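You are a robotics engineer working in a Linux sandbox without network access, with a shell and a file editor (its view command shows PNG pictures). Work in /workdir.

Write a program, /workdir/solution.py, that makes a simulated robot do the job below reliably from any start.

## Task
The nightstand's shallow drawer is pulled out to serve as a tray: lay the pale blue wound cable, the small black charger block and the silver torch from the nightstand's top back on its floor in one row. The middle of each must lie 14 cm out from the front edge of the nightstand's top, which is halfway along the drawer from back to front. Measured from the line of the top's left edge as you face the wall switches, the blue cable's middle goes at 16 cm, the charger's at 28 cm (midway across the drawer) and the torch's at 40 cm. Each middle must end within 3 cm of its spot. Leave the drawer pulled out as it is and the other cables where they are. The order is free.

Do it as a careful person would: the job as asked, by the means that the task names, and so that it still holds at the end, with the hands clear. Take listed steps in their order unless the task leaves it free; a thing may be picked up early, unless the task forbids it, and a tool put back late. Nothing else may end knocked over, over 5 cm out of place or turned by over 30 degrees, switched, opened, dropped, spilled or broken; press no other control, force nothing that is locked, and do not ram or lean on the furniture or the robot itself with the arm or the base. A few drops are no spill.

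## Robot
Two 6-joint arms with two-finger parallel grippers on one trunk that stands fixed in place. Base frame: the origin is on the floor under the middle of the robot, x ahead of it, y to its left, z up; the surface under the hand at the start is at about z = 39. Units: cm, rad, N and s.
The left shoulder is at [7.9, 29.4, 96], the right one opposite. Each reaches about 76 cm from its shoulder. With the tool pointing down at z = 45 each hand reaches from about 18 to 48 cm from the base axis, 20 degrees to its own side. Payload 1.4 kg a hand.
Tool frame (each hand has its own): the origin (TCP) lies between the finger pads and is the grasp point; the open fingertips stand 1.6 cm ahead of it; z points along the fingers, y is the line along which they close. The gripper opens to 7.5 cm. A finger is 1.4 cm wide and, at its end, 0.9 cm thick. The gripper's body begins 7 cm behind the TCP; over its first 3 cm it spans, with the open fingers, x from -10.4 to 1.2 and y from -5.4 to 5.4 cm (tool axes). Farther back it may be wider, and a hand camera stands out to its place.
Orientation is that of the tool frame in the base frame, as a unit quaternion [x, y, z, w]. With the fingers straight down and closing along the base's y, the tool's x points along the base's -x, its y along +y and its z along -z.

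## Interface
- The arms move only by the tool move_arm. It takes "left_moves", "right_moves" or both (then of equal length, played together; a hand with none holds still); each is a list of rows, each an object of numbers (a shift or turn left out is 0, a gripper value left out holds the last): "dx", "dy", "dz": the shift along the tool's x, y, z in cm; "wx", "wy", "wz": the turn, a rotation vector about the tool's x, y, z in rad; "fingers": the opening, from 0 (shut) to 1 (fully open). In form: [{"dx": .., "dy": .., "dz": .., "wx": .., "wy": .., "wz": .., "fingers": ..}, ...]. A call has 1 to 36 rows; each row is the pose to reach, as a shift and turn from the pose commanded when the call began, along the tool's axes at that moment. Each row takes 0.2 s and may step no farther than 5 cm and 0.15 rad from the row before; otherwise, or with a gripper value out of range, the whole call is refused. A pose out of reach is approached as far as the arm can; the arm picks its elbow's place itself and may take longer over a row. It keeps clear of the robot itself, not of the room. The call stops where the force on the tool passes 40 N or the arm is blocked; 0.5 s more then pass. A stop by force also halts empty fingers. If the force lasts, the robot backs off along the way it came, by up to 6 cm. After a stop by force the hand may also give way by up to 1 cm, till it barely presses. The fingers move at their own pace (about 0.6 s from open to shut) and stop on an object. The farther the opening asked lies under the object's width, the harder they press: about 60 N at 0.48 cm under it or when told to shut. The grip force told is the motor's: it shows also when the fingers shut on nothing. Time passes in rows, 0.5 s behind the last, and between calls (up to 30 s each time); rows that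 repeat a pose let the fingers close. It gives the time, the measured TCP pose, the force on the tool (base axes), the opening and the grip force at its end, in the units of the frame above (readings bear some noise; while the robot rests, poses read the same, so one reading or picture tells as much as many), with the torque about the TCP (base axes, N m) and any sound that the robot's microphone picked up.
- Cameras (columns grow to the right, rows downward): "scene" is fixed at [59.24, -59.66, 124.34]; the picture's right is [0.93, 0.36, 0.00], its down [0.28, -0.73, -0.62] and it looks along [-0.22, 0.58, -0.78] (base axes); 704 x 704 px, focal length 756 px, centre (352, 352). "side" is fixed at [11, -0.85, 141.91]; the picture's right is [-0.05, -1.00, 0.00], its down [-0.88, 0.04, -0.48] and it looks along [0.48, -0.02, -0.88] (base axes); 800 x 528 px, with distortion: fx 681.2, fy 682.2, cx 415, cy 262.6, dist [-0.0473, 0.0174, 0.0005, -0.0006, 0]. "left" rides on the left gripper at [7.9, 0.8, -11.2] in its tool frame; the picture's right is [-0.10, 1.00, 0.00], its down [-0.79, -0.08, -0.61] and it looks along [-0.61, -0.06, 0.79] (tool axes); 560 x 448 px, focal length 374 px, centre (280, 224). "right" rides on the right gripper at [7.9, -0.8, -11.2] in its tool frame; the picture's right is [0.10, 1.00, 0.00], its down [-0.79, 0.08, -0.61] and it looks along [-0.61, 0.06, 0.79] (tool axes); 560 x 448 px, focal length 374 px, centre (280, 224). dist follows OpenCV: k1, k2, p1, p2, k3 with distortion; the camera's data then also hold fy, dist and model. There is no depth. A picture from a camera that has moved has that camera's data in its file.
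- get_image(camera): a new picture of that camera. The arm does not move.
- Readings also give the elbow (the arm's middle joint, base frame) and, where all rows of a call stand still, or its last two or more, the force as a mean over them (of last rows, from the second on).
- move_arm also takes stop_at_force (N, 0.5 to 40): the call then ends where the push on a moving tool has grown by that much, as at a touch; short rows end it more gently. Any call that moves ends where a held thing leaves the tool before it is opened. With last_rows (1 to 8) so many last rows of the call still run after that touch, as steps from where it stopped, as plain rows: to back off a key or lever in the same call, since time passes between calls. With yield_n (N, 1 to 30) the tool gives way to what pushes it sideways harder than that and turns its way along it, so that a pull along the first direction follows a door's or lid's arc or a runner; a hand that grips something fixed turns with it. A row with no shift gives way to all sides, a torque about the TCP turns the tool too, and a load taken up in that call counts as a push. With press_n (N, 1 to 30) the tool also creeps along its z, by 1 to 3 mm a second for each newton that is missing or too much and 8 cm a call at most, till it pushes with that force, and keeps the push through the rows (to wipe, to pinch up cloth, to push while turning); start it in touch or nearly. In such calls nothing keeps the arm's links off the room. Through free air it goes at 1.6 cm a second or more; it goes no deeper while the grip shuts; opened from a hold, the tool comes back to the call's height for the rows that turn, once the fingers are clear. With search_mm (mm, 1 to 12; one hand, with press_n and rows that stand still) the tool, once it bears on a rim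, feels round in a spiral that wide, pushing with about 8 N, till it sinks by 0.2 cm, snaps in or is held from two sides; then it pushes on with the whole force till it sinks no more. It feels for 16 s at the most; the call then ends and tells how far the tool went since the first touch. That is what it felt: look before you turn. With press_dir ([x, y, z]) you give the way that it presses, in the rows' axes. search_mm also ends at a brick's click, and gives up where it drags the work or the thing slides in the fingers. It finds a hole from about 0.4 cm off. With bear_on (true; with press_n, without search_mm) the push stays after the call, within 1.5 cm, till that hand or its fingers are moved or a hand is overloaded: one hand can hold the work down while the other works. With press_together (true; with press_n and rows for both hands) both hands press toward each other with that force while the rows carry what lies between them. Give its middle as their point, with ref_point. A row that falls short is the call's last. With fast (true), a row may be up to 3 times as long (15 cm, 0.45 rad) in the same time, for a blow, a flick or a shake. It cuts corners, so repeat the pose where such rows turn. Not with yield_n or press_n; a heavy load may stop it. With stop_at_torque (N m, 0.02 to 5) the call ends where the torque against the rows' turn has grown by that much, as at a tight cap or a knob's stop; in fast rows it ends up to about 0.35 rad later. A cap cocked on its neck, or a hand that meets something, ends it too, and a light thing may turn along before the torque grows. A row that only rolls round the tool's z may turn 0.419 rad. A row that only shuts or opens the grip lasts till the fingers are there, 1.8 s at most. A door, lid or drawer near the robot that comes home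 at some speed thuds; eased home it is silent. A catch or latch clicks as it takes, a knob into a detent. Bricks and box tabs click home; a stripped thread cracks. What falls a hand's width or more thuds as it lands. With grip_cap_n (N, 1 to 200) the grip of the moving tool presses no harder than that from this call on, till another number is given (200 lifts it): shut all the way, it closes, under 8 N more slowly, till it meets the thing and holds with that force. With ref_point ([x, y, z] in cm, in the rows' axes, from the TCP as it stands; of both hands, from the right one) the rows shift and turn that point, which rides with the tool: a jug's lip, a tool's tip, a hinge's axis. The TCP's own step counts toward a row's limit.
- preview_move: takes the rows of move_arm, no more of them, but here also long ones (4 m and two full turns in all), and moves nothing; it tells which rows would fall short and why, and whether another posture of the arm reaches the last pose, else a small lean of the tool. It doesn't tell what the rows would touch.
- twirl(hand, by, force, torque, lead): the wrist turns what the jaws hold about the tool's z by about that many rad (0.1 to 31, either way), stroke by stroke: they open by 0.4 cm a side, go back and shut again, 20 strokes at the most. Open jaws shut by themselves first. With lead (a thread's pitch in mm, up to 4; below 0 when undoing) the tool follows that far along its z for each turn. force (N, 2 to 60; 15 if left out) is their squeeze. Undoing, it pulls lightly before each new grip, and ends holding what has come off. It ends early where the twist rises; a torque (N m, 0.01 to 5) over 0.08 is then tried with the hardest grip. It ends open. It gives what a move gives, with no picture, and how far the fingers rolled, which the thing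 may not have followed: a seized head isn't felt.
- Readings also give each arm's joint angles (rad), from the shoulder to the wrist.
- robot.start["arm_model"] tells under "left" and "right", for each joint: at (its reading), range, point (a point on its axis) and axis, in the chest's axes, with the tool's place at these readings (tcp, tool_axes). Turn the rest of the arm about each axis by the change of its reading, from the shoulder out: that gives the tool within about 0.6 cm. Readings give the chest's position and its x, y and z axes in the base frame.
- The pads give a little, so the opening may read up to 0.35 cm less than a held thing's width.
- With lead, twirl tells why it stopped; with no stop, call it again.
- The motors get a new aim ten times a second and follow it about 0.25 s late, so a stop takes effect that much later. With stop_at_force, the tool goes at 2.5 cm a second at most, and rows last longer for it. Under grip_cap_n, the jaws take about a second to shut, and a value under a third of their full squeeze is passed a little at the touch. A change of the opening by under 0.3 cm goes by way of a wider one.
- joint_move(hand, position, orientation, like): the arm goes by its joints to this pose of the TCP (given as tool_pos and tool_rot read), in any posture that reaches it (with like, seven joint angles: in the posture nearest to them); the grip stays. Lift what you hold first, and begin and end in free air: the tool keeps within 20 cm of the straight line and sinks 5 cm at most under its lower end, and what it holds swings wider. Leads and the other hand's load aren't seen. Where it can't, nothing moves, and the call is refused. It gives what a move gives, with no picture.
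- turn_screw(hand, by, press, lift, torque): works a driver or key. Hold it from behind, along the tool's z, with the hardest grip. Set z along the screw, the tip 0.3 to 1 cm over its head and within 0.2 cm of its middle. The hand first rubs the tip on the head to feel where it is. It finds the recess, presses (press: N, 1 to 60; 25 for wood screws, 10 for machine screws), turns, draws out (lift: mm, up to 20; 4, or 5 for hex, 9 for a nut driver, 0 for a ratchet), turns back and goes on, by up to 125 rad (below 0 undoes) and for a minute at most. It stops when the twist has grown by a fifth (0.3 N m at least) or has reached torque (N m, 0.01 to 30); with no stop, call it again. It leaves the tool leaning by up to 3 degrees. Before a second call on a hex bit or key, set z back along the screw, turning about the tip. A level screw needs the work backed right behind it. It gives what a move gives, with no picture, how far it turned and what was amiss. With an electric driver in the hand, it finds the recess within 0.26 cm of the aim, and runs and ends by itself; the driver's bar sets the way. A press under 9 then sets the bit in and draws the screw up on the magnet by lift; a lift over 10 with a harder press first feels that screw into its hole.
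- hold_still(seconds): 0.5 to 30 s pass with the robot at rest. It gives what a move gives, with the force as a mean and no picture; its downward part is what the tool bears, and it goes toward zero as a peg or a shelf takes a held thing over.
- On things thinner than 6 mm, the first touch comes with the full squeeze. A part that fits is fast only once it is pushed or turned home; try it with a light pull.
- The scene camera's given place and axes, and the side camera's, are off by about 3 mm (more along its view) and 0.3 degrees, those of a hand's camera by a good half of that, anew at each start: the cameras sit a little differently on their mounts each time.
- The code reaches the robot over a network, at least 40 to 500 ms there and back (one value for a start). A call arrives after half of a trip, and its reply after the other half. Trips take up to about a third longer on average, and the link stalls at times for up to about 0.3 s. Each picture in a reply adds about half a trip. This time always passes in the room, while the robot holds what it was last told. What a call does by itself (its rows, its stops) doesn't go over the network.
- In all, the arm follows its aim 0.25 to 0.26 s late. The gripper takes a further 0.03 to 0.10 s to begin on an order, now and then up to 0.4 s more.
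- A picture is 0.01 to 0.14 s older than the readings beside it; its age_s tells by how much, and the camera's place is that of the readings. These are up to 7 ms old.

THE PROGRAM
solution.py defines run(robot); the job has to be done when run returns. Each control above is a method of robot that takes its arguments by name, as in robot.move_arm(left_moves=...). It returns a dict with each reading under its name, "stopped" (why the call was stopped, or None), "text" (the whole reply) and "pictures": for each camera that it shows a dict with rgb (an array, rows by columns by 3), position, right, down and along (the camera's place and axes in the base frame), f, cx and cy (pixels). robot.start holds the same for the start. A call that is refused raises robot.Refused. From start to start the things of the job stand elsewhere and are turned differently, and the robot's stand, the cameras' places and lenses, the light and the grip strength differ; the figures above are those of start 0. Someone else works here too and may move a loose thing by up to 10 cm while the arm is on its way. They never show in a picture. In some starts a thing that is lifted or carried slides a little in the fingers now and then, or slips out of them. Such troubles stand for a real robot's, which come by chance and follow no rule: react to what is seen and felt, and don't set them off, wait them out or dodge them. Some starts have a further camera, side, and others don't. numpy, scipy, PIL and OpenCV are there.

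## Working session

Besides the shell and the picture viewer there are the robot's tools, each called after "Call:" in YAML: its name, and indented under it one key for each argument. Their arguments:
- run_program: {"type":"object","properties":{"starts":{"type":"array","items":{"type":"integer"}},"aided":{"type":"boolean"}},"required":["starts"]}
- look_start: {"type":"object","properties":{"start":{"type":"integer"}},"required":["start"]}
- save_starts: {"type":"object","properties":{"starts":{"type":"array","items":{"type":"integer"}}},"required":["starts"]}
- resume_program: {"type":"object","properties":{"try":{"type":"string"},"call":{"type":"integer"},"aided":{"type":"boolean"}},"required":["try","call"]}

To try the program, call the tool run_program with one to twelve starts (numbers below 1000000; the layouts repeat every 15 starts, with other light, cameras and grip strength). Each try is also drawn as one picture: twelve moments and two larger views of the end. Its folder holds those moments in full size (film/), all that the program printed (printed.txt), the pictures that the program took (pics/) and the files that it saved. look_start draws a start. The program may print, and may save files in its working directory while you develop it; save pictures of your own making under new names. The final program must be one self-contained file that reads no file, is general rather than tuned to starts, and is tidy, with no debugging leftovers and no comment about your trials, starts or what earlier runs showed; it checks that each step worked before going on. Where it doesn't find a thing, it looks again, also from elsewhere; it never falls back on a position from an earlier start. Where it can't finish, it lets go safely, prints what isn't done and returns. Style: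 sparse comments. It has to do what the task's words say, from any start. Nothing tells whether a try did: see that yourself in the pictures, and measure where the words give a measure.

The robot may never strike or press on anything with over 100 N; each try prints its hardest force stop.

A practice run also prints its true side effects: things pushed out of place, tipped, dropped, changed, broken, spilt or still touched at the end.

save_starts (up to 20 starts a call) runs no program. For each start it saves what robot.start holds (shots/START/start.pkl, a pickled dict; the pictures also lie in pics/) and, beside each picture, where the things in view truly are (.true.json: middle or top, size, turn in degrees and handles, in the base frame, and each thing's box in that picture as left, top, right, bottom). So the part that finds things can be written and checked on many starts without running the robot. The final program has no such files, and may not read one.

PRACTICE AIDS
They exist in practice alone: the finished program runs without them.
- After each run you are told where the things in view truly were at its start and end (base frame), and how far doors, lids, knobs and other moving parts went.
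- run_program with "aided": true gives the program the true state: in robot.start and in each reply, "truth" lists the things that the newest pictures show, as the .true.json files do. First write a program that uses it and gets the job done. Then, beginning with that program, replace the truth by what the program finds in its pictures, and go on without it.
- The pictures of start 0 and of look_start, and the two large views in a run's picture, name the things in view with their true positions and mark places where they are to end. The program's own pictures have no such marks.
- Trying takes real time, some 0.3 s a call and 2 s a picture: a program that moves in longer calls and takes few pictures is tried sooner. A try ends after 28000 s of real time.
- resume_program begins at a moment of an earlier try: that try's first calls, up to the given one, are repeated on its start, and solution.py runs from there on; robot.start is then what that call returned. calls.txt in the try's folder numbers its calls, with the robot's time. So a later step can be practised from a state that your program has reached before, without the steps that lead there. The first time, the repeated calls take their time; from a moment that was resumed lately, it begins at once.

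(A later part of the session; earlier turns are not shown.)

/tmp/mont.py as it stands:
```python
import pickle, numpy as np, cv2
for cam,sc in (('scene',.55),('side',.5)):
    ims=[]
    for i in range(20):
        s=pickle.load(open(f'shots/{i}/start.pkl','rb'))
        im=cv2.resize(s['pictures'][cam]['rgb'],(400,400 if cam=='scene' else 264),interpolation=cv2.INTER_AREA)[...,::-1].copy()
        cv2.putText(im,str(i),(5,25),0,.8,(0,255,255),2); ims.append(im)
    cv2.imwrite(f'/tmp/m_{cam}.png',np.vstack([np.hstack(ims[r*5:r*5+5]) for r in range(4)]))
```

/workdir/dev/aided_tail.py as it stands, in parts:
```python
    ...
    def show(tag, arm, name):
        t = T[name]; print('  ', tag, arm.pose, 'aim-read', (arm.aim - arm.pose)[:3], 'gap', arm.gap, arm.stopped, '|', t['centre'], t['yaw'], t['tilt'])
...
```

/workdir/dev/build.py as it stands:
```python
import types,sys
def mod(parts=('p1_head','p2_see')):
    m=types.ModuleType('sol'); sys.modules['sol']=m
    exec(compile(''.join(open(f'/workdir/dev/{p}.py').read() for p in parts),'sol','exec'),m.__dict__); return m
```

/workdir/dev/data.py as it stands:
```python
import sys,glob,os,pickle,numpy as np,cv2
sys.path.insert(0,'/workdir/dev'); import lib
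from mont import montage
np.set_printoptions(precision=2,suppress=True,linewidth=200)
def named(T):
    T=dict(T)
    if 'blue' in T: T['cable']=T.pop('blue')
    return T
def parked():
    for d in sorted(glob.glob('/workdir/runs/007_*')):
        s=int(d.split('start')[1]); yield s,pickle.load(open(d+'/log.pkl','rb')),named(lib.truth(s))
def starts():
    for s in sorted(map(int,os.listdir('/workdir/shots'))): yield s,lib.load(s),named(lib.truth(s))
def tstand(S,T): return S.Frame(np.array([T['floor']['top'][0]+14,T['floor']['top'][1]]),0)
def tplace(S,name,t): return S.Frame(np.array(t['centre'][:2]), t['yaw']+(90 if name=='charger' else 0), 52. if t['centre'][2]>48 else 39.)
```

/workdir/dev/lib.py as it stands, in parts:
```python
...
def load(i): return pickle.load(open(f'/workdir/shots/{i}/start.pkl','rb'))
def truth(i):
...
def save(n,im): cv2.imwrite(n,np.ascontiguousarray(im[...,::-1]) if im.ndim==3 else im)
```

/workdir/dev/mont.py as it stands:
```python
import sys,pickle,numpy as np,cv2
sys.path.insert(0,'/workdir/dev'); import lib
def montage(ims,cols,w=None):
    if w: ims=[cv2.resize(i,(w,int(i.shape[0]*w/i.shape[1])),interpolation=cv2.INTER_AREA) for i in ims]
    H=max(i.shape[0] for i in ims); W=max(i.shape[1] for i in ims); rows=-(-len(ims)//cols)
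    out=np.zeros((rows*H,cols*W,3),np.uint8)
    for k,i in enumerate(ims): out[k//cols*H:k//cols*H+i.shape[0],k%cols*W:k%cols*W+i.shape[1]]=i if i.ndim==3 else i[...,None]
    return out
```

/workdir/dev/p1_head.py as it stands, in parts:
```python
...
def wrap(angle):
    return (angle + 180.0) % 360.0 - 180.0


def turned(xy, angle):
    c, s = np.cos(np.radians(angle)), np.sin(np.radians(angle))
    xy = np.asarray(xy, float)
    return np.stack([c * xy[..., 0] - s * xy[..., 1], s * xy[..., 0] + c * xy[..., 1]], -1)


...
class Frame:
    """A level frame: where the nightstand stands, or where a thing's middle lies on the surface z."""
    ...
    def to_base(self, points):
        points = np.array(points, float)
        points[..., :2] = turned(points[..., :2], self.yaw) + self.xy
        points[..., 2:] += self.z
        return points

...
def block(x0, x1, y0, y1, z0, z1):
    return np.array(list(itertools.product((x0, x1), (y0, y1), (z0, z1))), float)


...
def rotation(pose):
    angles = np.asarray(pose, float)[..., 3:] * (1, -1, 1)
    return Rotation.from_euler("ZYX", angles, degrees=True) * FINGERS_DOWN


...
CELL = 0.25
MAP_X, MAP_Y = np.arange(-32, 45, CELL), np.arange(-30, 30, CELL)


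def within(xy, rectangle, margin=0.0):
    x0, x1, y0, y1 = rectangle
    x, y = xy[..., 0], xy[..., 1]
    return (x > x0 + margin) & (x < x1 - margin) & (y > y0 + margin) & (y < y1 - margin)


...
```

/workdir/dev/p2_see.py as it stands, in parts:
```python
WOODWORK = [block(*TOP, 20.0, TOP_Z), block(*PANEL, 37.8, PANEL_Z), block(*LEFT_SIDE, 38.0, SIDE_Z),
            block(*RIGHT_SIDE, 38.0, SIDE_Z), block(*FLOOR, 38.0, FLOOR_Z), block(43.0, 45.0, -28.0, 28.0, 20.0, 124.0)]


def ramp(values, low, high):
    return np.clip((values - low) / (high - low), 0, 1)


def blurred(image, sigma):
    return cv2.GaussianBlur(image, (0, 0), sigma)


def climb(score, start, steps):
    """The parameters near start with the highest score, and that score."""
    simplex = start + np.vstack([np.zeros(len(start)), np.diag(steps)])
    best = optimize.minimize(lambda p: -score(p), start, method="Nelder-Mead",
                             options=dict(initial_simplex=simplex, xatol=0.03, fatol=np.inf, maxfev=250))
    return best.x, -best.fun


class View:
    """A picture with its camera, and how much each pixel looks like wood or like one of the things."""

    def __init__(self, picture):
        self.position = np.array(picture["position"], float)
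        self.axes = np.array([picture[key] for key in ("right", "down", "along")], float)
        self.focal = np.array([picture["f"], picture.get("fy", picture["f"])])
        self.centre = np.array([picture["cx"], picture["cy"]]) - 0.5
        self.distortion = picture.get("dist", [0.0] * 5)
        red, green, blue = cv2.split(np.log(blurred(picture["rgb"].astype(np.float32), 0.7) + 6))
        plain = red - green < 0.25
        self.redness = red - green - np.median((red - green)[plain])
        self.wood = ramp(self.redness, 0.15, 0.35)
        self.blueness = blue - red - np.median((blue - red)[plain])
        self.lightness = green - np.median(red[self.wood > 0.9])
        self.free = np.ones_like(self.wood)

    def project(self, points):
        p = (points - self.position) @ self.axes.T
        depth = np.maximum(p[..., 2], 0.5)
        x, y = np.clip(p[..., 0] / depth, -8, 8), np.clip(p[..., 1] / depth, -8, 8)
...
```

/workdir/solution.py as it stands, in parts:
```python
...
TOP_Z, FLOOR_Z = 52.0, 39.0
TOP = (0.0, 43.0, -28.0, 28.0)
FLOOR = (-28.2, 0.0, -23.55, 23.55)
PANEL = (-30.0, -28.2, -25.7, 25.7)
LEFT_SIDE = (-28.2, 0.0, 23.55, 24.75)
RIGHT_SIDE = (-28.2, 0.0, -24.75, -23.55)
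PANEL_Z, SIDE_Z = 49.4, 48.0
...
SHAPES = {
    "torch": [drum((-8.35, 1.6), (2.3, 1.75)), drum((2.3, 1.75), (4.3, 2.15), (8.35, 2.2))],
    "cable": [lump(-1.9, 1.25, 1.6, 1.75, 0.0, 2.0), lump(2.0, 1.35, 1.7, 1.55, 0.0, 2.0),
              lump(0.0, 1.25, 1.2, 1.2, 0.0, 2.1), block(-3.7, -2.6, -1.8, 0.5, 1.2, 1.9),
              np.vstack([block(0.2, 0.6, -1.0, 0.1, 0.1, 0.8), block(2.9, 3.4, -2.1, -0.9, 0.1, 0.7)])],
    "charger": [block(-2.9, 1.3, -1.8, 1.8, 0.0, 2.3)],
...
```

```bash
cd /workdir/dev; python - <<'E'
s=open('p2_see.py').read()
a=s.index("WOODWORK =")
s='''WOODWORK = [block(*TOP, 20.0, TOP_Z), block(*PANEL, 37.8, PANEL_Z), block(*LEFT_SIDE, 38.0, SIDE_Z),
            block(*RIGHT_SIDE, 38.0, SIDE_Z), block(*FLOOR, 38.0, FLOOR_Z), block(43.0, 45.0, -28.0, 28.0, 20.0, 124.0)]
FINGER = np.vstack([block(-0.8, 0.8, 3.6, 4.7, 0.0, 1.8), block(-10.4, 1.3, 3.6, 6.0, -7.0, -5.0)])
OPEN_HAND = [FINGER, FINGER * (1, -1, 1), block(-10.4, 1.6, -5.6, 5.6, -10.0, -6.6)]


def ramp(values, low, high):
    return np.clip((values - low) / (high - low), 0, 1)


def blurred(image, sigma):
    return cv2.GaussianBlur(image, (0, 0), sigma)


def filled(outlines, shape):
    mask = np.zeros(shape, np.uint8)
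    for outline in outlines:
        cv2.fillConvexPoly(mask, np.rint(outline * 16).astype(np.int32), 1, cv2.LINE_8, 4)
    return mask


def climb(score, start, steps):
    """The highest score near start, and the parameters that give it."""
    simplex = start + np.vstack([np.zeros(len(start)), np.diag(steps)])
    best = optimize.minimize(lambda p: -score(p), start, method="Nelder-Mead",
                             options=dict(initial_simplex=simplex, xatol=0.04, fatol=np.inf, maxfev=200))
    return -best.fun, best.x


def peaks(scores, count, spacing):
    found = np.argwhere(scores == ndimage.maximum_filter(scores, spacing))
    return found[np.argsort(-scores[tuple(found.T)])[:count]]


class View:
    """A picture with its camera, and how much each pixel looks like wood or like one of the things."""

    def __init__(self, picture, tool=None):
        self.position = np.array(picture["position"], float)
        self.axes = np.array([picture[key] for key in ("right", "down", "along")], float)
        self.focal = np.array([picture["f"], picture.get("fy", picture["f"])])
        self.centre = np.array([picture["cx"], picture["cy"]]) - 0.5
        self.distortion = picture.get("dist", [0.0] * 5)
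        self.tool = tool
        red, green, blue = cv2.split(np.log(blurred(picture["rgb"].astype(np.float32), 0.7) + 6))
        plain = red - green <= max(0.25, np.percentile(red - green, 10))
        self.wood = ramp(red - green - np.median((red - green)[plain]), 0.17, 0.35)
        self.free = np.ones_like(self.wood)
        if tool is not None:
            self.free -= self.silhouette([rotation(tool).apply(part) + tool[:3] for part in OPEN_HAND])
        bluish = ramp(blue - red - np.median((blue - red)[plain]), 0.09, 0.2)
        light = green - np.median(red[self.wood >= self.wood.max()])
        self.looks = {"cable": (1 - self.wood) * bluish,
                      "torch": (1 - self.wood) * (1 - bluish) * ramp(light, -0.25, 0.15),
                      "charger": (1 - self.wood) * (1 - bluish) * ramp(light, 0.4, 0.1)}

    def project(self, points):
        p = (points - self.position) @ self.axes.T
        depth = np.maximum(p[..., 2], 0.5)
        x, y = p[..., 0] / depth, p[..., 1] / depth
        k1, k2, p1, p2, k3 = self.distortion
        r = np.minimum(x * x + y * y, 1.2)
        gain = 1 + r * (k1 + r * (k2 + r * k3))
        bent = [x * gain + 2 * p1 * x * y + p2 * (r + 2 * x * x), y * gain + p1 * (r + 2 * y * y) + 2 * p2 * x * y]
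        return np.clip(np.stack(bent, -1) * self.focal + self.centre, -30000, 30000)

    def outlines(self, parts):
        return [cv2.convexHull(self.project(part).astype(np.float32))[:, 0] for part in parts]

    def silhouette(self, parts):
        return filled(self.outlines(parts), self.wood.shape)

    def edges(self, sigma):
        """Weights that add up highest over a silhouette whose rim runs along the rim of the wood."""
        around = blurred(self.wood * self.free, sigma) / (blurred(self.free, sigma) + 1e-3)
        return (self.wood - around) * self.free / sigma

    def fit(self, edges, stand):
        return cv2.sumElems(edges * self.silhouette([stand.to_base(part) for part in WOODWORK]))[0]


def search(fit, views, xs, ys, sigma):
    """The three parameters at which fit(parameters, edges of the views) is highest: first on a grid, then finely."""
    coarse, fine = ([view.edges(s) for view in views] for s in (sigma, 3))
    scores = np.array([[fit(np.array([x, y, 0.0]), coarse) for y in ys] for x in xs])
    steps = np.full(3, xs[1] - xs[0])
    results = []
    for i, j in peaks(scores, 3, 3):
        _, rough = climb(lambda p: fit(p, coarse), np.array([xs[i], ys[j], 0.0]), steps)
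        results.append(climb(lambda p: fit(p, fine), rough, steps / 3))
    return max(results, key=lambda result: result[0])


def find_stand(views):
    def fit(p, edges):
        return sum(view.fit(edge, Frame(p[:2], p[2])) for view, edge in zip(views, edges))

    score, best = search(fit, views, np.arange(38, 67, 1.5), np.arange(-15, 15.5, 1.5), 8)
    return Frame(best[:2], best[2]), score


def align(view, stand):
    """Turns the view's camera by as much as its mount allows, till it sees the nightstand where it stands."""
    position, axes = view.position, view.axes
    pivot, spread = (position, 0.4) if view.tool is None else (view.tool[:3], 3.0)

    def fit(angles, edges):
        turn = Rotation.from_rotvec(angles @ axes, degrees=True)
        view.position, view.axes = pivot + turn.apply(position - pivot), turn.apply(axes)
        return view.fit(edges[0], stand) - 4 * (angles @ angles) / spread**2

    grid = np.linspace(-2, 2, 9) * spread
    score, best = search(fit, [view], grid, grid, 3 + 2 * spread)
    fit(best, [view.wood])
    return score, best


'''
open('p2_see.py','w').write(s)
E
cat > t_al.py <<'E'
from data import *
import build,time; S=build.mod(); ims=[]
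for s,L,T in parked():
    out=[]; st=tstand(S,T); t=time.time()
    for e in L[2:]:
        v=S.View(e['pic'],e['poses'][e['cam']]); fit,a=S.align(v,st); out+=[*a,fit]
        im=lib.gam(e['pic']['rgb'],.6).copy(); im[...,2]=np.maximum(im[...,2],(1-v.free)*150)
        for m in [v.silhouette([st.to_base(p) for p in S.WOODWORK])]+[v.silhouette([tplace(S,n,T[n]).to_base(p) for p in S.SHAPES[n]]) for n in S.SHAPES]:
            cs,_=cv2.findContours(m,cv2.RETR_LIST,cv2.CHAIN_APPROX_NONE); cv2.drawContours(im,cs,-1,(0,255,0),1)
        if s in (1001,1010,1015,1017): ims.append(im)
    print(s,np.round(out,1),round(time.time()-t,1))
lib.save('/tmp/a.png',montage(ims,4,500))
E
python t_al.py
```

```text
1001 [  0.9  -0.3   3.  114.2  -2.8  -0.5   3.8 116.2   1.5  -2.8  -6.4  75.5   3.1  -3.2  -5.   75. ] 1.4
1004 [  2.    0.8   4.4 222.2   3.    0.5   4.8  94.8   0.5  -2.6   3.  228.5   1.6  -2.    2.3  92.2] 1.3
1005 [ -0.1   0.2  -1.3 129.3   0.3   0.1   0.4 131.3  -1.1   1.    0.4 115.5  -1.    0.5   0.5 119.7] 1.1
1006 [  3.1   0.7   1.4 112.9  -1.6   1.3   0.5  86.3  -1.2   2.   -0.5 101.   -1.7   1.3  -0.2  88.3] 1.1
1008 [ -1.    0.3   1.9 119.7  -3.7   0.5   1.4  93.2   0.7  -0.9  -0.6  89.5   2.5   0.7  -0.8  87.4] 0.9
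1010 [ -1.6   3.   -1.3  81.9  -0.6   1.7   0.7  67.3  -3.1  -1.5   1.4 102.2  -3.8  -1.7   1.6  84.4] 1.5
1012 [ -2.4  -0.3  -1.9 130.9  -2.5   0.4  -2.2  97.8  -0.4  -1.7  -2.1 105.4   0.7  -1.2  -1.8  78.8] 1.6
1013 [ -3.   -2.1   1.7 134.6  -2.5  -1.7   0.2 110.3  -1.4   0.1   0.  106.2  -2.3  -0.2   0.   84.8] 1.0
1015 [ -3.   -1.7  -1.  112.8  -3.9  -1.1  -1.3  64.5   1.   -0.5   4.  106.4   3.5   1.1   1.6  85.3] 1.2
1017 [  0.6   1.4  -4.  158.5   1.3   1.6  -2.9 112.9  -2.2   1.8  -0.  119.6  -2.6   1.5  -0.1  87.6] 1.4
1018 [ -1.    0.9  -3.  128.7  -1.7   0.9  -1.7 133.3  -0.5  -4.5  -0.8 104.8  -0.2  -4.6  -0.1  93.6] 2.1
731004 [  0.    0.8   0.7 119.3   0.6   0.6   1.2 130.6  -1.6   4.5   0.   92.   -2.4   3.6   0.3  81.3] 1.5
```

View /tmp/a.png

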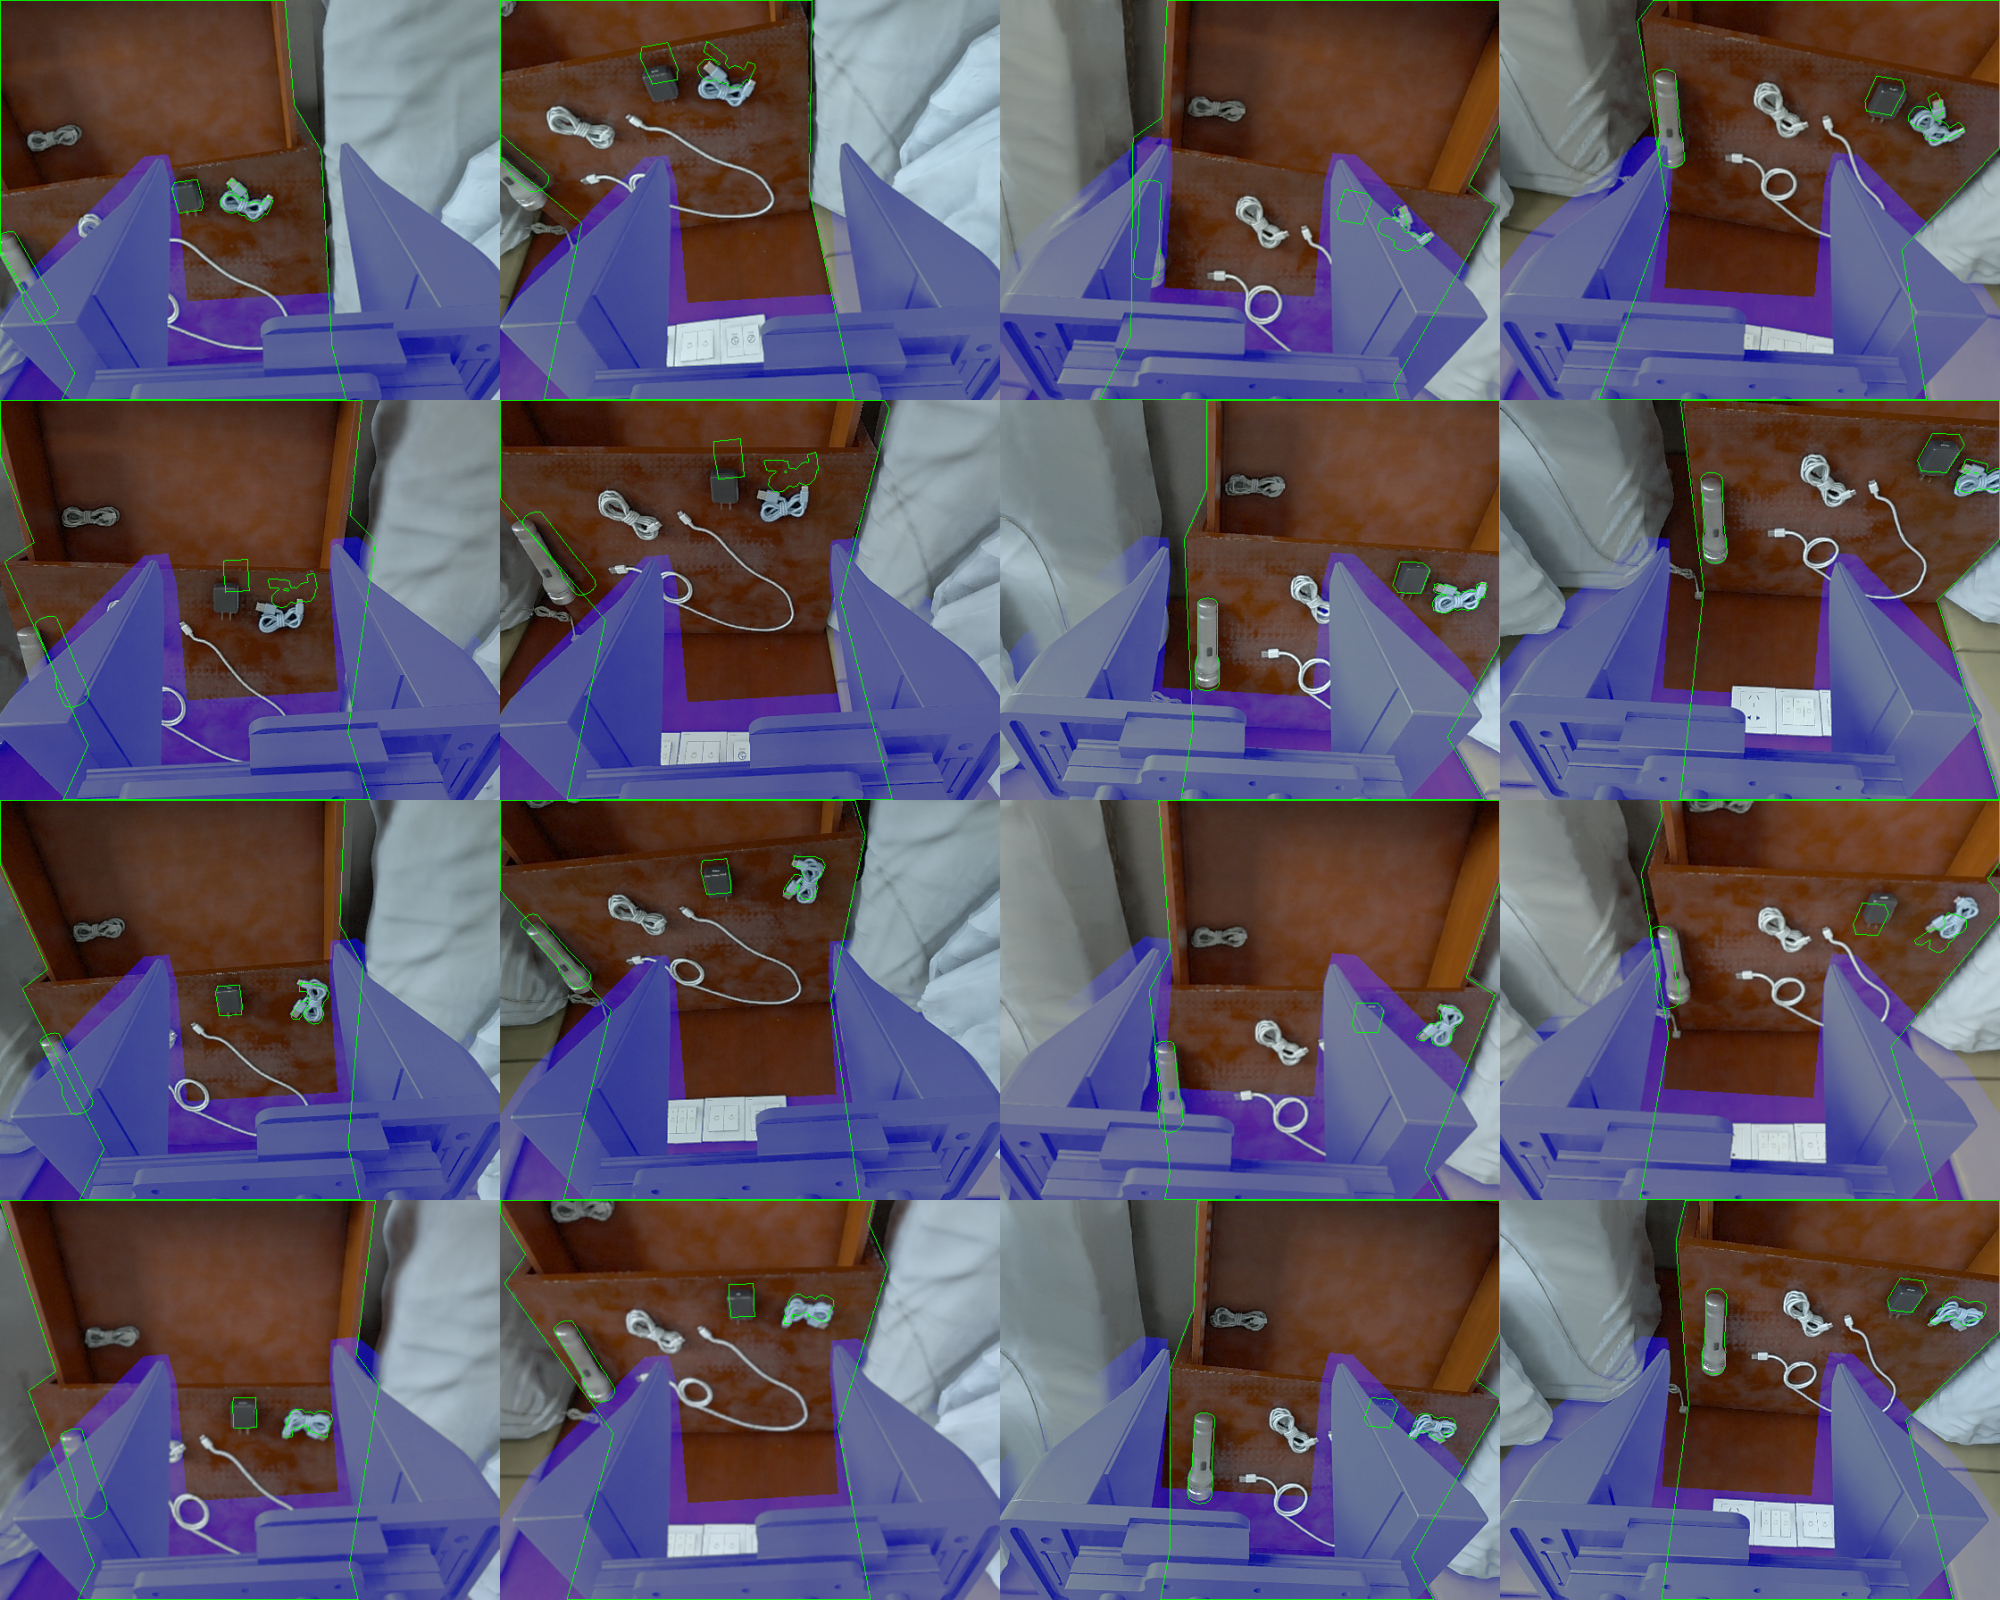

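```bash
cd /workdir/dev; cat > p2_see.py <<'E'
WOODWORK = [block(*TOP, 20.0, TOP_Z), block(*PANEL, 37.8, PANEL_Z), block(*LEFT_SIDE, 38.0, SIDE_Z),
            block(*RIGHT_SIDE, 38.0, SIDE_Z), block(*FLOOR, 38.0, FLOOR_Z), block(43.0, 45.0, *TOP[2:], 20.0, 124.0)]
DRAWER_MOUTH = np.array([(x, y, z) for x, z in ((FLOOR[0], PANEL_Z), (FLOOR[1], SIDE_Z)) for y in FLOOR[2:]])
FINGER = np.vstack([block(-0.8, 0.8, -0.15, 0.95, 0.0, 1.8), block(-10.4, 1.3, -0.15, 2.3, -7.0, -5.0)])
PALM = block(-10.4, 1.6, -5.6, 5.6, -10.0, -6.6)
LEAST_MATCH = 0.5


def ramp(values, low, high):
    return np.clip((values - low) / (high - low), 0, 1)


def blurred(image, sigma):
    return cv2.GaussianBlur(image, (0, 0), sigma)


def grown(mask, radius):
    size = 2 * round(radius) + 1
    return cv2.dilate(mask.astype(np.uint8), cv2.getStructuringElement(cv2.MORPH_ELLIPSE, (size, size)))


def filled(outlines, shape):
    mask = np.zeros(shape, np.uint8)
    for outline in outlines:
        cv2.fillConvexPoly(mask, np.rint(outline * 16).astype(np.int32), 1, cv2.LINE_8, 4)
    return mask


def climb(score, start, steps):
    """The highest score near start, and the parameters that give it."""
    simplex = start + np.vstack([np.zeros(len(start)), np.diag(steps)])
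    best = optimize.minimize(lambda p: -score(p), start, method="Nelder-Mead",
                             options=dict(initial_simplex=simplex, xatol=0.05, fatol=np.inf, maxfev=200))
    return -best.fun, best.x


def highest(results):
    return max(results, key=lambda result: result[0])


def peaks(scores, count, spacing):
    found = np.argwhere(scores == ndimage.maximum_filter(scores, spacing))
    return found[np.argsort(-scores[tuple(found.T)])[:count]]


def surface(stand, height):
    """The map's cells as points at that height over the top and the drawer's floor."""
    return stand.to_base(np.dstack([MAP, np.where(ON_TOP, TOP_Z, FLOOR_Z) + height]))


class View:
    """A picture with its camera, and how much each pixel looks like wood or like one of the things."""

    def __init__(self, picture, arm=None):
        self.position = np.array(picture["position"], float)
        self.axes = np.array([picture[key] for key in ("right", "down", "along")], float)
        self.focal = np.array([picture["f"], picture.get("fy", picture["f"])])
        self.centre = np.array([picture["cx"], picture["cy"]]) - 0.5
        self.distortion = picture.get("dist", [0.0] * 5)
        red, green, blue = cv2.split(np.log(blurred(picture["rgb"].astype(np.float32), 0.7) + 6))
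        plain = red - green <= max(0.25, np.percentile(red - green, 10))
        self.wood = ramp(red - green - np.median((red - green)[plain]), 0.17, 0.35)
        bluish = ramp(blue - red - np.median((blue - red)[plain]), 0.09, 0.2)
        light = green - np.median(red[self.wood >= self.wood.max()])
        self.looks = {"cable": (1 - self.wood) * bluish,
                      "torch": (1 - self.wood) * (1 - bluish) * ramp(light, -0.25, 0.15),
                      "charger": (1 - self.wood) * (1 - bluish) * ramp(light, 0.4, 0.1)}
        self.free = np.ones_like(self.wood)
        self.pivot, self.play, self.slack = self.position, 0.4, 0.25
        if arm:
            finger = FINGER + (0, arm.gap / 2, 0)
            parts = [rotation(arm.pose).apply(part) + arm.pose[:3] for part in (finger, finger * (1, -1, 1), PALM)]
            self.free -= self.silhouette(parts)
            self.pivot, self.play, self.slack = arm.pose[:3], 3.0, 0.75
        self.shows = {TOP_Z: self.free, FLOOR_Z: self.free}

    def project(self, points):
        p = (points - self.position) @ self.axes.T
        depth = np.maximum(p[..., 2], 0.5)
        x, y = p[..., 0] / depth, p[..., 1] / depth
        k1, k2, p1, p2, k3 = self.distortion
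        r = np.minimum(x * x + y * y, 1.2)
        gain = 1 + r * (k1 + r * (k2 + r * k3))
        bent = [x * gain + 2 * p1 * x * y + p2 * (r + 2 * x * x), y * gain + p1 * (r + 2 * y * y) + 2 * p2 * x * y]
        return np.clip(np.stack(bent, -1) * self.focal + self.centre, -30000, 30000).astype(np.float32)

    def scale(self, point):
        return self.focal[0] / max((point - self.position) @ self.axes[2], 8.0)

    def sample(self, image, points):
        return cv2.remap(image, self.project(points), None, cv2.INTER_LINEAR)

    def outlines(self, parts):
        return [cv2.convexHull(self.project(part))[:, 0] for part in parts]

    def silhouette(self, parts):
        return filled(self.outlines(parts), self.wood.shape)

    def woodwork(self, stand):
        return self.silhouette([stand.to_base(part) for part in WOODWORK])

    def edges(self, sigma):
        """Weights that add up highest over a silhouette whose rim runs along the rim of the wood."""
        around = blurred(self.wood * self.free, sigma) / (blurred(self.free, sigma) + 1e-3)
        return (self.wood - around) * self.free / sigma

    def align(self, stand, marks=None):
        """Turns the camera within its play till it sees the nightstand, and the marks on it, where they are."""
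        position, axes = self.position, self.axes

        def fit(angles, edges):
            turn = Rotation.from_rotvec(angles @ axes, degrees=True)
            self.position, self.axes = self.pivot + turn.apply(position - self.pivot), turn.apply(axes)
            score = (edges[0] * self.woodwork(stand)).sum() - 4 * (angles @ angles) / self.play**2
            if marks is not None and len(marks):
                score -= self.sample(edges[0], marks[None]).sum() * (CELL * self.scale(marks.mean(0))) ** 2
            return score

        grid = np.linspace(-2, 2, 9) * self.play
        _, best = search(fit, [self], grid, grid, 3 + 2 * self.play)
        fit(best, [self.wood])
        top = self.silhouette([stand.to_base(WOODWORK[0])])
        mouth = self.silhouette([stand.to_base(DRAWER_MOUTH)])
        lid = self.silhouette([stand.to_base(block(*TOP, TOP_Z, TOP_Z))])
        self.shows = {TOP_Z: self.free * (top | self.woodwork(stand)), FLOOR_Z: self.free * (mouth > lid)}
        return self

    def mapped(self, image, stand, height):
        """The image laid onto the map, with zero where the surface is out of sight."""
        points = surface(stand, height)
        on_top, on_floor = (self.sample(image * self.shows[z], points) for z in (TOP_Z, FLOOR_Z))
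        return on_top * within(MAP, TOP) + on_floor * within(MAP, FLOOR)

    def match(self, name, place, level):
        """Up to 1 where the thing's silhouette is filled with its colour and the rim round it is not."""
        outlines = self.outlines([place.to_base(part) for part in SHAPES[name]])
        rim = max(round(0.8 * self.scale(place.to_base([0, 0, 1]))), 2)
        corners = np.vstack(outlines)
        low = np.maximum(corners.min(0).astype(int) - rim, 0)
        high = np.minimum(corners.max(0).astype(int) + rim + 2, self.wood.shape[::-1])
        if (high <= low).any():
            return 0.0
        window = np.s_[low[1]:high[1], low[0]:high[0]]
        shown, look = self.shows[level][window], self.looks[name][window]
        body = filled([outline - low for outline in outlines], shown.shape)
        inside, around = body * shown, (cv2.blur(body * 255, (2 * rim + 1,) * 2) * (1 - body)) * shown
        whole = max(body.sum(), 0.7 * sum(map(cv2.contourArea, outlines)))
        contrast = (inside * look).sum() / (inside.sum() + 1) - (around * look).sum() / (around.sum() + 1)
        return max(contrast, 0.0) * min(1.3 * inside.sum() / whole, 1.0)


def search(fit, views, xs, ys, sigma):
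    """The three parameters at which fit(parameters, edges of the views) is highest: first on a grid, then finely."""
    coarse, fine = ([view.edges(s) for view in views] for s in (sigma, 3))
    scores = np.array([[fit(np.array([x, y, 0.0]), coarse) for y in ys] for x in xs])
    steps = np.full(3, xs[1] - xs[0])
    results = []
    for i, j in peaks(scores, 3, 3):
        _, rough = climb(lambda p: fit(p, coarse), np.array([xs[i], ys[j], 0.0]), steps)
        results.append(climb(lambda p: fit(p, fine), rough, steps / 3))
    return highest(results)


def find_stand(views):
    def fit(p, edges):
        return sum((edge * view.woodwork(Frame(p[:2], p[2]))).sum() for view, edge in zip(views, edges))

    score, best = search(fit, views, np.arange(38, 67, 1.5), np.arange(-15, 15.5, 1.5), 8)
    return Frame(best[:2], best[2]) if score > 120 else None


def candidates(view, stand, name):
    """The likeliest places of the thing, by its footprint against the view laid onto the map."""
    look = view.mapped(view.looks[name], stand, 1.3)
    yaws, scores = np.arange(0, 180, 15), []
    for yaw in yaws:
        parts = [turned(part[:, :2], yaw)[:, ::-1].astype(np.float32) / CELL + 42 for part in SHAPES[name]]
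        body = filled([cv2.convexHull(part)[:, 0] for part in parts], (85, 85))
        rim = grown(body, 5) - grown(body, 2)
        scores.append(cv2.filter2D(look, -1, body / body.sum() - rim / rim.sum(), borderType=cv2.BORDER_CONSTANT))
    best, which = np.max(scores, 0), np.argmax(scores, 0)
    return [Frame(stand.to_base(MAP[i, j]), stand.yaw + yaws[which[i, j]], TOP_Z if ON_TOP[i, j] else FLOOR_Z)
            for i, j in peaks(best, 2, 25) if best[i, j] > 0.2]


def find_thing(views, stand, name):
    """Where the thing lies, or None if no view shows it well."""
    def matches(p, level):
        return [view.match(name, Frame(p[:2], 10 * p[2], level), level) for view in views]

    results = []
    for guess in (guess for view in views for guess in candidates(view, stand, name)):
        middle = np.vstack(SHAPES[name])[:, :2].mean(0)
        for turn in (0, 90) if name == "charger" else (0, 180):
            xy = guess.xy + turned(middle, guess.yaw) - turned(middle, guess.yaw + turn)
            score, p = climb(lambda p: sum(matches(p, guess.z)), np.r_[xy, (guess.yaw + turn) / 10], [0.6, 0.6, 1.0])
            results.append((score, p, guess.z))
    if not results:
        return None
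    score, p, level = highest(results)
    find_thing.debug = (matches(p, level), sorted([round(r[0], 2) for r in results if np.linalg.norm(r[1][:2] - p[:2]) > 4])[-1:], sorted([round(r[0], 2) for r in results if abs(wrap(10*(r[1][2] - p[2]))) > 50])[-1:])
    return Frame(p[:2], wrap(10 * p[2]), level) if max(matches(p, level)) > LEAST_MATCH else None


def clutter(views, stand, name=None, place=None):
    """The map's cells that no view shows to be bare wood, leaving out the thing named."""
    taken = np.zeros(ON_TOP.shape, bool)
    for height in (0.3, 1.4):
        layer = within(MAP, TOP, 0.8) | within(MAP, FLOOR, 0.8)
        ground = layer.copy()
        for view in views:
            bare = view.wood
            if name:
                own = view.silhouette([place.to_base(part) for part in SHAPES[name]])
                bare = np.maximum(bare, grown(own, (0.8 + view.slack) * view.scale(place.to_base([0, 0, 1]))))
            layer &= grown(ground & (view.mapped(bare, stand, height) < 0.5), view.slack / CELL) > 0
        taken |= layer
    return taken


def landmarks(views, stand):
    """Points on the small loose things that the views show."""
    taken = clutter(views, stand)
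    wide = grown(grown(~taken, 3.0 / CELL) == 0, 4.0 / CELL) > 0
    inner = within(MAP, TOP, 3.0) | within(MAP, FLOOR, 3.0)
    return surface(stand, 0.9)[taken & inner & ~wide]


E
python - <<'E'
s=open('p1_head.py').read()
s=s.replace("MAP_X, MAP_Y = np.arange(-32, 45, CELL), np.arange(-30, 30, CELL)\n","MAP_X, MAP_Y = np.arange(-32, 45, CELL), np.arange(-30, 30, CELL)\nMAP = np.stack(np.meshgrid(MAP_X, MAP_Y, indexing=\"ij\"), -1)\nON_TOP = MAP[..., 0] > 0\n")
open('p1_head.py','w').write(s)
E
cat >> data.py <<'E'
def err(S,n,pl,t):
    if pl is None: return [np.nan]*3
    tp=tplace(S,n,t); d=pl.xy-tp.xy
    return [*S.turned(d,-tp.yaw),S.wrap(pl.yaw-tp.yaw)] if pl.z==tp.z else [99,99,0]
class A: 
    def __init__(s,pose,gap=7.5): s.pose,s.gap=pose,gap
E
cat > t_find.py <<'E'
from data import *
import build,time; S=build.mod(); R={}
for s,St,T in starts():
    t=time.time()
    V=[S.View(St['pictures'][c]) for c in ('scene','side')]
    st=tstand(S,T)
    for v in V: v.align(st)
    for tag,vs in (('both',V),('scene',V[:1])):
      for n in ('torch','cable','charger'):
        S.find_thing.debug=([0],[],[])
        pl=S.find_thing(vs,st,n); e=err(S,n,pl,T[n]); m,other,flip=S.find_thing.debug
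        R.setdefault((tag,n),[]).append([*e,max(m),max(other+[0]),sum(m)-max(flip+[0])])
        if not(np.hypot(*e[:2])<0.9 and (abs(e[2])<15 or n=='charger')): print(s,tag,n,np.round(e,1),np.round(m,2),other,flip)
print(time.time()-t)
for k,a in R.items():
    a=np.array(a); print(k,'med',np.nanmedian(a,0),'min',np.nanmin(a,0)[3:],'max',np.nanmax(a,0)[3:])
E
python t_find.py
```

```text
0 both charger [  -1.7    0.1 -179.7] [0.77 0.83] [np.float64(0.55)] [np.float64(1.6)]
0 scene charger [  -1.7   -0.  -180. ] [0.77] [np.float64(0.55)] [np.float64(0.66)]
1 scene charger [ -1.7   0.5 178.7] [0.72] [np.float64(0.41)] [np.float64(0.67)]
2 both charger [ -1.4   0.1 179.4] [0.76 0.85] [np.float64(0.74)] [np.float64(1.6)]
2 scene charger [  -1.2    0.4 -178.2] [0.78] [np.float64(0.43)] [np.float64(0.67)]
3 both charger [ -1.3   0.3 175.6] [0.72 0.72] [np.float64(0.8)] [np.float64(1.39)]
3 scene charger [ -1.4   0.7 175.8] [0.74] [np.float64(0.39)] [np.float64(0.68)]
5 both charger [  -1.7   -0.1 -178. ] [0.72 0.76] [np.float64(0.74)] [np.float64(1.48)]
5 scene charger [  -1.7    0.6 -177.7] [0.75] [np.float64(0.52)] [np.float64(0.66)]
6 both charger [  -1.7   -0.  -176.9] [0.71 0.84] [np.float64(0.77)] [np.float64(1.54)]
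6 scene charger [  -1.9    0.  -177.3] [0.76] [np.float64(0.47)] [np.float64(0.64)]
7 scene charger [  -1.1    0.3 -177.4] [0.74] [np.float64(0.48)] [np.float64(0.67)]
8 scene charger [ -1.6  -0.1 178.1] [0.74] [np.float64(0.31)] [np.float64(0.65)]
9 both charger [  -1.5    0.1 -177.4] [0.73 0.79] [np.float64(0.68)] [np.float64(1.51)]
9 scene charger [  -1.5   -0.1 -177.9] [0.75] [np.float64(0.49)] [np.float64(0.68)]
10 scene charger [  -1.7    0.5 -177.9] [0.75] [np.float64(0.57)] [np.float64(0.69)]
11 both charger [ -1.5  -0.  178.8] [0.76 0.86] [np.float64(0.5)] [np.float64(1.58)]
11 scene torch [  0.3  -1.  179.8] [0.56] [np.float64(0.35)] [np.float64(0.55)]
11 scene charger [  -1.3   -0.2 -176.7] [0.75] [np.float64(0.5)] [np.float64(0.69)]
12 both charger [ -1.3   0.2 178.8] [0.77 0.79] [np.float64(0.47)] [np.float64(1.56)]
12 scene charger [ -1.4   0.2 179.2] [0.78] [np.float64(0.41)] [np.float64(0.68)]
13 scene charger [ 11.3 -22.2   3.7] [0.56] [np.float64(0.37)] [np.float64(0.48)]
14 both charger [ -1.5   0.1 178.6] [0.73 0.81] [np.float64(0.68)] [np.float64(1.54)]
14 scene charger [  -1.5   -0.  -179.6] [0.74] [np.float64(0.53)] [np.float64(0.67)]
15 both charger [  -1.6    0.1 -178.9] [0.73 0.8 ] [np.float64(0.43)] [np.float64(1.52)]
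15 scene charger [  -1.5   -0.1 -179.6] [0.73] [np.float64(0.43)] [np.float64(0.69)]
16 both charger [ -1.4   0.2 178.8] [0.67 0.78] [np.float64(0.54)] [np.float64(1.45)]
16 scene charger [ -1.6   0.8 175.8] [0.72] [np.float64(0.32)] [np.float64(0.58)]
18 scene charger [ -1.5   0.9 178.9] [0.73] [np.float64(0.38)] [np.float64(0.66)]
19 scene charger [  -1.5    0.6 -178.5] [0.76] [np.float64(0.55)] [np.float64(0.67)]
1000 scene charger [  -1.5    0.5 -179.3] [0.75] [np.float64(0.41)] [np.float64(0.66)]
1001 both charger [ -1.3   0.3 179.9] [0.75 0.84] [np.float64(0.53)] [np.float64(1.58)]
1001 scene charger [  -1.3    0.6 -178.7] [0.76] [np.float64(0.53)] [np.float64(0.75)]
1002 scene charger [  -1.3    0.8 -177.4] [0.79] [np.float64(0.43)] [np.float64(0.67)]
1003 scene charger [  -1.6    0.2 -178. ] [0.75] [np.float64(0.43)] [np.float64(0.68)]
1004 both charger [ -1.6   0.2 177.8] [0.74 0.74] [np.float64(0.87)] [np.float64(1.48)]
1004 scene charger [  -1.7    0.1 -179.1] [0.74] [np.float64(0.47)] [np.float64(0.64)]
1005 scene charger [nan nan nan] [0.42] [np.float64(0.29)] [np.float64(0.35)]
1006 both charger [  -1.6   -0.  -177.1] [0.73 0.8 ] [np.float64(0.48)] [np.float64(1.53)]
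1006 scene torch [nan nan nan] [0.42] [np.float64(0.32)] [np.float64(0.39)]
1006 scene charger [  -1.5    0.2 -174. ] [0.75] [np.float64(0.19)] [np.float64(0.67)]
1007 both charger [ -1.6   0.  179.6] [0.71 0.87] [np.float64(0.72)] [np.float64(1.58)]
1007 scene charger [ -1.8   0.6 177.8] [0.77] [np.float64(0.52)] [np.float64(0.68)]
1008 both charger [  -1.5   -0.1 -177.3] [0.81 0.78] [np.float64(0.47)] [np.float64(1.59)]
1008 scene torch [   0.3   -0.1 -178.1] [0.66] [np.float64(0.3)] [np.float64(0.65)]
1008 scene charger [  -1.5   -0.2 -174.2] [0.82] [np.float64(0.47)] [np.float64(0.76)]
1009 scene cable [-0.9 -0.2 -3.5] [0.77] [] [np.float64(0.66)]
1010 scene torch [   0.1   -0.4 -177.9] [0.68] [np.float64(0.39)] [np.float64(0.68)]
1010 scene charger [ -1.4  -0.2 175.8] [0.64] [np.float64(0.57)] [np.float64(0.59)]
1011 both charger [ -1.6   0.5 165.5] [0.68 0.61] [np.float64(0.79)] [np.float64(1.28)]
1011 scene charger [  -2.     0.5 -179.8] [0.73] [np.float64(0.38)] [np.float64(0.69)]
1012 both charger [ -1.4   0.2 179. ] [0.8 0.8] [np.float64(0.89)] [np.float64(1.6)]
1012 scene charger [ -1.5   0.2 174.8] [0.79] [np.float64(0.51)] [np.float64(0.77)]
1013 scene torch [  0.4  -1.7 179.5] [0.85] [np.float64(0.32)] [np.float64(0.84)]
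1013 scene charger [  -1.6   -0.1 -177.6] [0.77] [np.float64(0.53)] [np.float64(0.73)]
1014 scene charger [  -1.7    0.  -177.9] [0.78] [np.float64(0.45)] [np.float64(0.66)]
1015 scene torch [nan nan nan] [0.45] [np.float64(0.37)] [np.float64(0.43)]
1015 scene charger [ -1.5  -0.  176.2] [0.75] [np.float64(0.63)] [np.float64(0.64)]
1016 both charger [ -1.5   0.  179.8] [0.6  0.86] [np.float64(0.57)] [np.float64(1.45)]
1017 scene charger [  -1.2    0.7 -174.2] [0.79] [np.float64(0.25)] [np.float64(0.69)]
1018 both charger [  -1.5   -0.  -176.2] [0.73 0.79] [np.float64(0.58)] [np.float64(1.52)]
1018 scene torch [nan nan nan] [0.41] [np.float64(0.16)] [np.float64(0.41)]
1018 scene charger [  -1.3   -0.1 -173.7] [0.76] [np.float64(0.18)] [np.float64(0.68)]
1019 scene charger [  -1.7   -0.2 -176.7] [0.74] [np.float64(0.48)] [np.float64(0.67)]
731000 both cable [ -0.    1.5 165.4] [0.64 0.36] [] [np.float64(0.96)]
731000 scene charger [ -1.8   0.9 177.9] [0.7] [np.float64(0.43)] [np.float64(0.62)]
731001 scene cable [ 0.7 -0.6 -1.1] [0.81] [] [np.float64(0.69)]
731001 scene charger [-0.1  1.   5.6] [0.78] [np.float64(0.54)] [np.float64(0.71)]
731002 both charger [ -1.    0.2 177.3] [0.74 0.7 ] [np.float64(0.6)] [np.float64(1.44)]
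731002 scene charger [  -1.     0.6 -179.6] [0.75] [np.float64(0.31)] [np.float64(0.68)]
731003 both charger [ -1.5   0.2 176.2] [0.7  0.82] [np.float64(0.75)] [np.float64(1.52)]
731003 scene torch [   0.4   -1.3 -176.8] [0.86] [np.float64(0.41)] [np.float64(0.86)]
731003 scene charger [  -1.6   -0.2 -175. ] [0.73] [np.float64(0.5)] [np.float64(0.7)]
731005 both charger [ -1.5  -0.  179.4] [0.73 0.85] [np.float64(0.84)] [np.float64(1.58)]
731005 scene torch [nan nan nan] [0.39] [np.float64(0.35)] [np.float64(0.35)]
731005 scene charger [  -1.5   -0.2 -170. ] [0.76] [np.float64(0.53)] [np.float64(0.73)]
731006 both charger [  -1.6   -0.1 -179.6] [0.74 0.8 ] [np.float64(0.83)] [np.float64(1.54)]
731006 scene charger [ -1.6   0.3 177.1] [0.76] [np.float64(0.46)] [np.float64(0.69)]
731007 both charger [  -1.4    0.1 -180. ] [0.66 0.84] [np.float64(0.74)] [np.float64(1.49)]
731007 scene charger [  -1.3    0.8 -171.4] [0.79] [np.float64(0.44)] [np.float64(0.66)]
731008 both charger [  -1.7   -0.1 -176.3] [0.73 0.87] [np.float64(0.83)] [np.float64(1.6)]
731008 scene charger [  -1.7    0.4 -174.6] [0.75] [np.float64(0.45)] [np.float64(0.64)]
731009 scene charger [  -1.5    0.2 -171.8] [0.77] [np.float64(0.59)] [np.float64(0.65)]
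731010 scene charger [  -1.3    0.9 -169.5] [0.69] [np.float64(0.3)] [np.float64(0.65)]
731011 scene torch [   0.5   -0.9 -180. ] [0.91] [np.float64(0.36)] [np.float64(0.9)]
731011 scene charger [ -1.4  -0.1 177.5] [0.77] [np.float64(0.69)] [np.float64(0.69)]
731012 scene charger [ -1.7   0.3 179.7] [0.76] [np.float64(0.34)] [np.float64(0.67)]
731013 scene cable [-0.2 -0.9 -0.7] [0.74] [] [np.float64(0.63)]
731013 scene charger [  -1.3   -0.2 -175.5] [0.72] [np.float64(0.3)] [np.float64(0.67)]
731014 scene charger [ -1.6   0.2 173.8] [0.72] [np.float64(0.43)] [np.float64(0.62)]
731015 both charger [  -1.4   -0.1 -179.2] [0.77 0.81] [np.float64(1.0)] [np.float64(1.57)]
731015 scene torch [   0.1   -0.7 -178.4] [0.81] [np.float64(0.39)] [np.float64(0.8)]
731015 scene charger [  -1.5   -0.3 -179.6] [0.78] [np.float64(0.5)] [np.float64(0.66)]
731016 both charger [  -1.6    0.  -179.8] [0.68 0.86] [np.float64(0.84)] [np.float64(1.54)]
731016 scene charger [ -1.6   0.1 174.2] [0.69] [np.float64(0.33)] [np.float64(0.61)]
731017 both charger [  -1.4   -0.1 -179.2] [0.77 0.83] [np.float64(0.48)] [np.float64(1.59)]
731017 scene charger [  -1.4   -0.1 -177.7] [0.78] [np.float64(0.48)] [np.float64(0.76)]
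731019 scene charger [ -1.7   0.4 179.6] [0.81] [np.float64(0.38)] [np.float64(0.68)]
3.243743658065796
('both', 'torch') med [-0.14 -0.02  0.69  0.87  0.74  0.34] min [0.7  0.38 0.01] max [0.93 0.8  0.79]
('both', 'cable') med [ 0.08 -0.28 -1.26  0.73  0.    0.31] min [0.64 0.   0.04] max [0.79 0.   0.49]
('both', 'charger') med [-0.11  0.07  1.54  0.8   0.74  0.01] min [ 0.68  0.43 -0.  ] max [0.87 1.   0.22]
('scene', 'torch') med [0.01 0.07 1.02 0.86 0.37 0.19] min [0.39 0.1  0.  ] max [0.91 0.72 0.42]
('scene', 'cable') med [ 0.08 -0.26 -2.2   0.73  0.    0.13] min [0.62 0.   0.02] max [0.81 0.   0.29]
('scene', 'charger') med [  -1.48    0.2  -173.75    0.75    0.45    0.08] min [0.42 0.18 0.01] max [0.82 0.71 0.14]
```

```bash
cd /workdir/dev; python - <<'E'
s=open('p2_see.py').read()
s=s.replace('''        bluish = ramp(blue - red - np.median((blue - red)[plain]), 0.09, 0.2)
''','''        tint = blue - red - np.median((blue - red)[plain])
        bluish = ramp(tint, 0.09, 0.2)
''').replace("ramp(light, 0.4, 0.1)}","ramp(light - 2 * tint, 0.3, 0.0)}")
s=s.replace('''def find_thing(''','''def prongs_shown(views, place):
    prongs = np.array([[(x, y, 1.15) for x in np.linspace(1.9, 2.8, 5) for y in (-0.7, -0.5, 0.5, 0.7)]])
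    return sum(view.sample((1 - view.wood) * view.shows[place.z], place.to_base(prongs)).mean() for view in views)


def find_thing(''')
open('p2_see.py','w').write(s)
E
cat > t_find.py <<'E'
from data import *
import build,time; S=build.mod(); R={}; P=[]
def ev(s,V,T,st):
    for v in V: v.align(st)
    for tag,vs in (('both',V),('scene',V[:1])):
      for n in ('charger',):
        S.find_thing.debug=([0],[],[])
        pl=S.find_thing(vs,st,n); e=err(S,n,pl,T[n]); m,other,flip=S.find_thing.debug
        R.setdefault((tag,n),[]).append([sum(m),max(other+[0]),sum(m)-max(other+[0])])
        if not(np.hypot(*e[:2])<2.2): print(s,tag,n,np.round(e,1),np.round(m,2),np.array(other)); continue
        o=S.Frame(pl.to_base([-1.6,0]),pl.yaw+180,pl.z)
        if abs(e[2])>90: pl,o=o,pl
        P.append([tag=='both',S.prongs_shown(vs,pl),S.prongs_shown(vs,o)])
for s,St,T in starts(): ev(s,[S.View(St['pictures'][c]) for c in ('scene','side')],T,tstand(S,T))
for s in (3,6,14):
    L=[e for e in pickle.load(open(f'/workdir/runs/004_start{s}/log.pkl','rb')) if e['tag']=='survey']
    for a,b in list(zip(L[::2],L[1::2]))[-3:]: ev(s,[S.View(a['pic']),S.View(b['pic'])],b['truth'],tstand(S,lib.truth(s)))
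for k,a in R.items():
    a=np.array(a); print(k,'med',np.nanmedian(a,0),'min',np.nanmin(a,0),'max',np.nanmax(a,0))
P=np.array(P)
for b in (1,0): Q=P[P[:,0]==b]; print(np.sort(Q[:,1]-Q[:,2])[:22], np.median(Q,0))
E
python t_find.py
```

```text
1005 scene charger [nan nan nan] [0.41] [0.2]
6 scene charger [ -2.3  -0.1 168.2] [0.68] [0.21]
6 scene charger [ -2.5  -0.5 177.6] [0.65] [0.21]
14 scene charger [ -2.2  -0.1 172.3] [0.71] [0.16]
('both', 'charger') med [1.48 0.48 0.98] min [1.17 0.26 0.67] max [1.63 0.73 1.3 ]
('scene', 'charger') med [0.72 0.22 0.49] min [0.41 0.   0.08] max [0.8  0.67 0.78]
[-0.09 -0.    0.02  0.03  0.05  0.16  0.27  0.29  0.3   0.32  0.38  0.41  0.41  0.42  0.43  0.49  0.51  0.52  0.56  0.57  0.57  0.61] [1.   0.88 0.  ]
[-0.84 -0.68 -0.11 -0.02  0.    0.01  0.01  0.03  0.06  0.1   0.13  0.16  0.24  0.25  0.28  0.29  0.29  0.35  0.36  0.37  0.39  0.4 ] [0.   0.68 0.  ]
```

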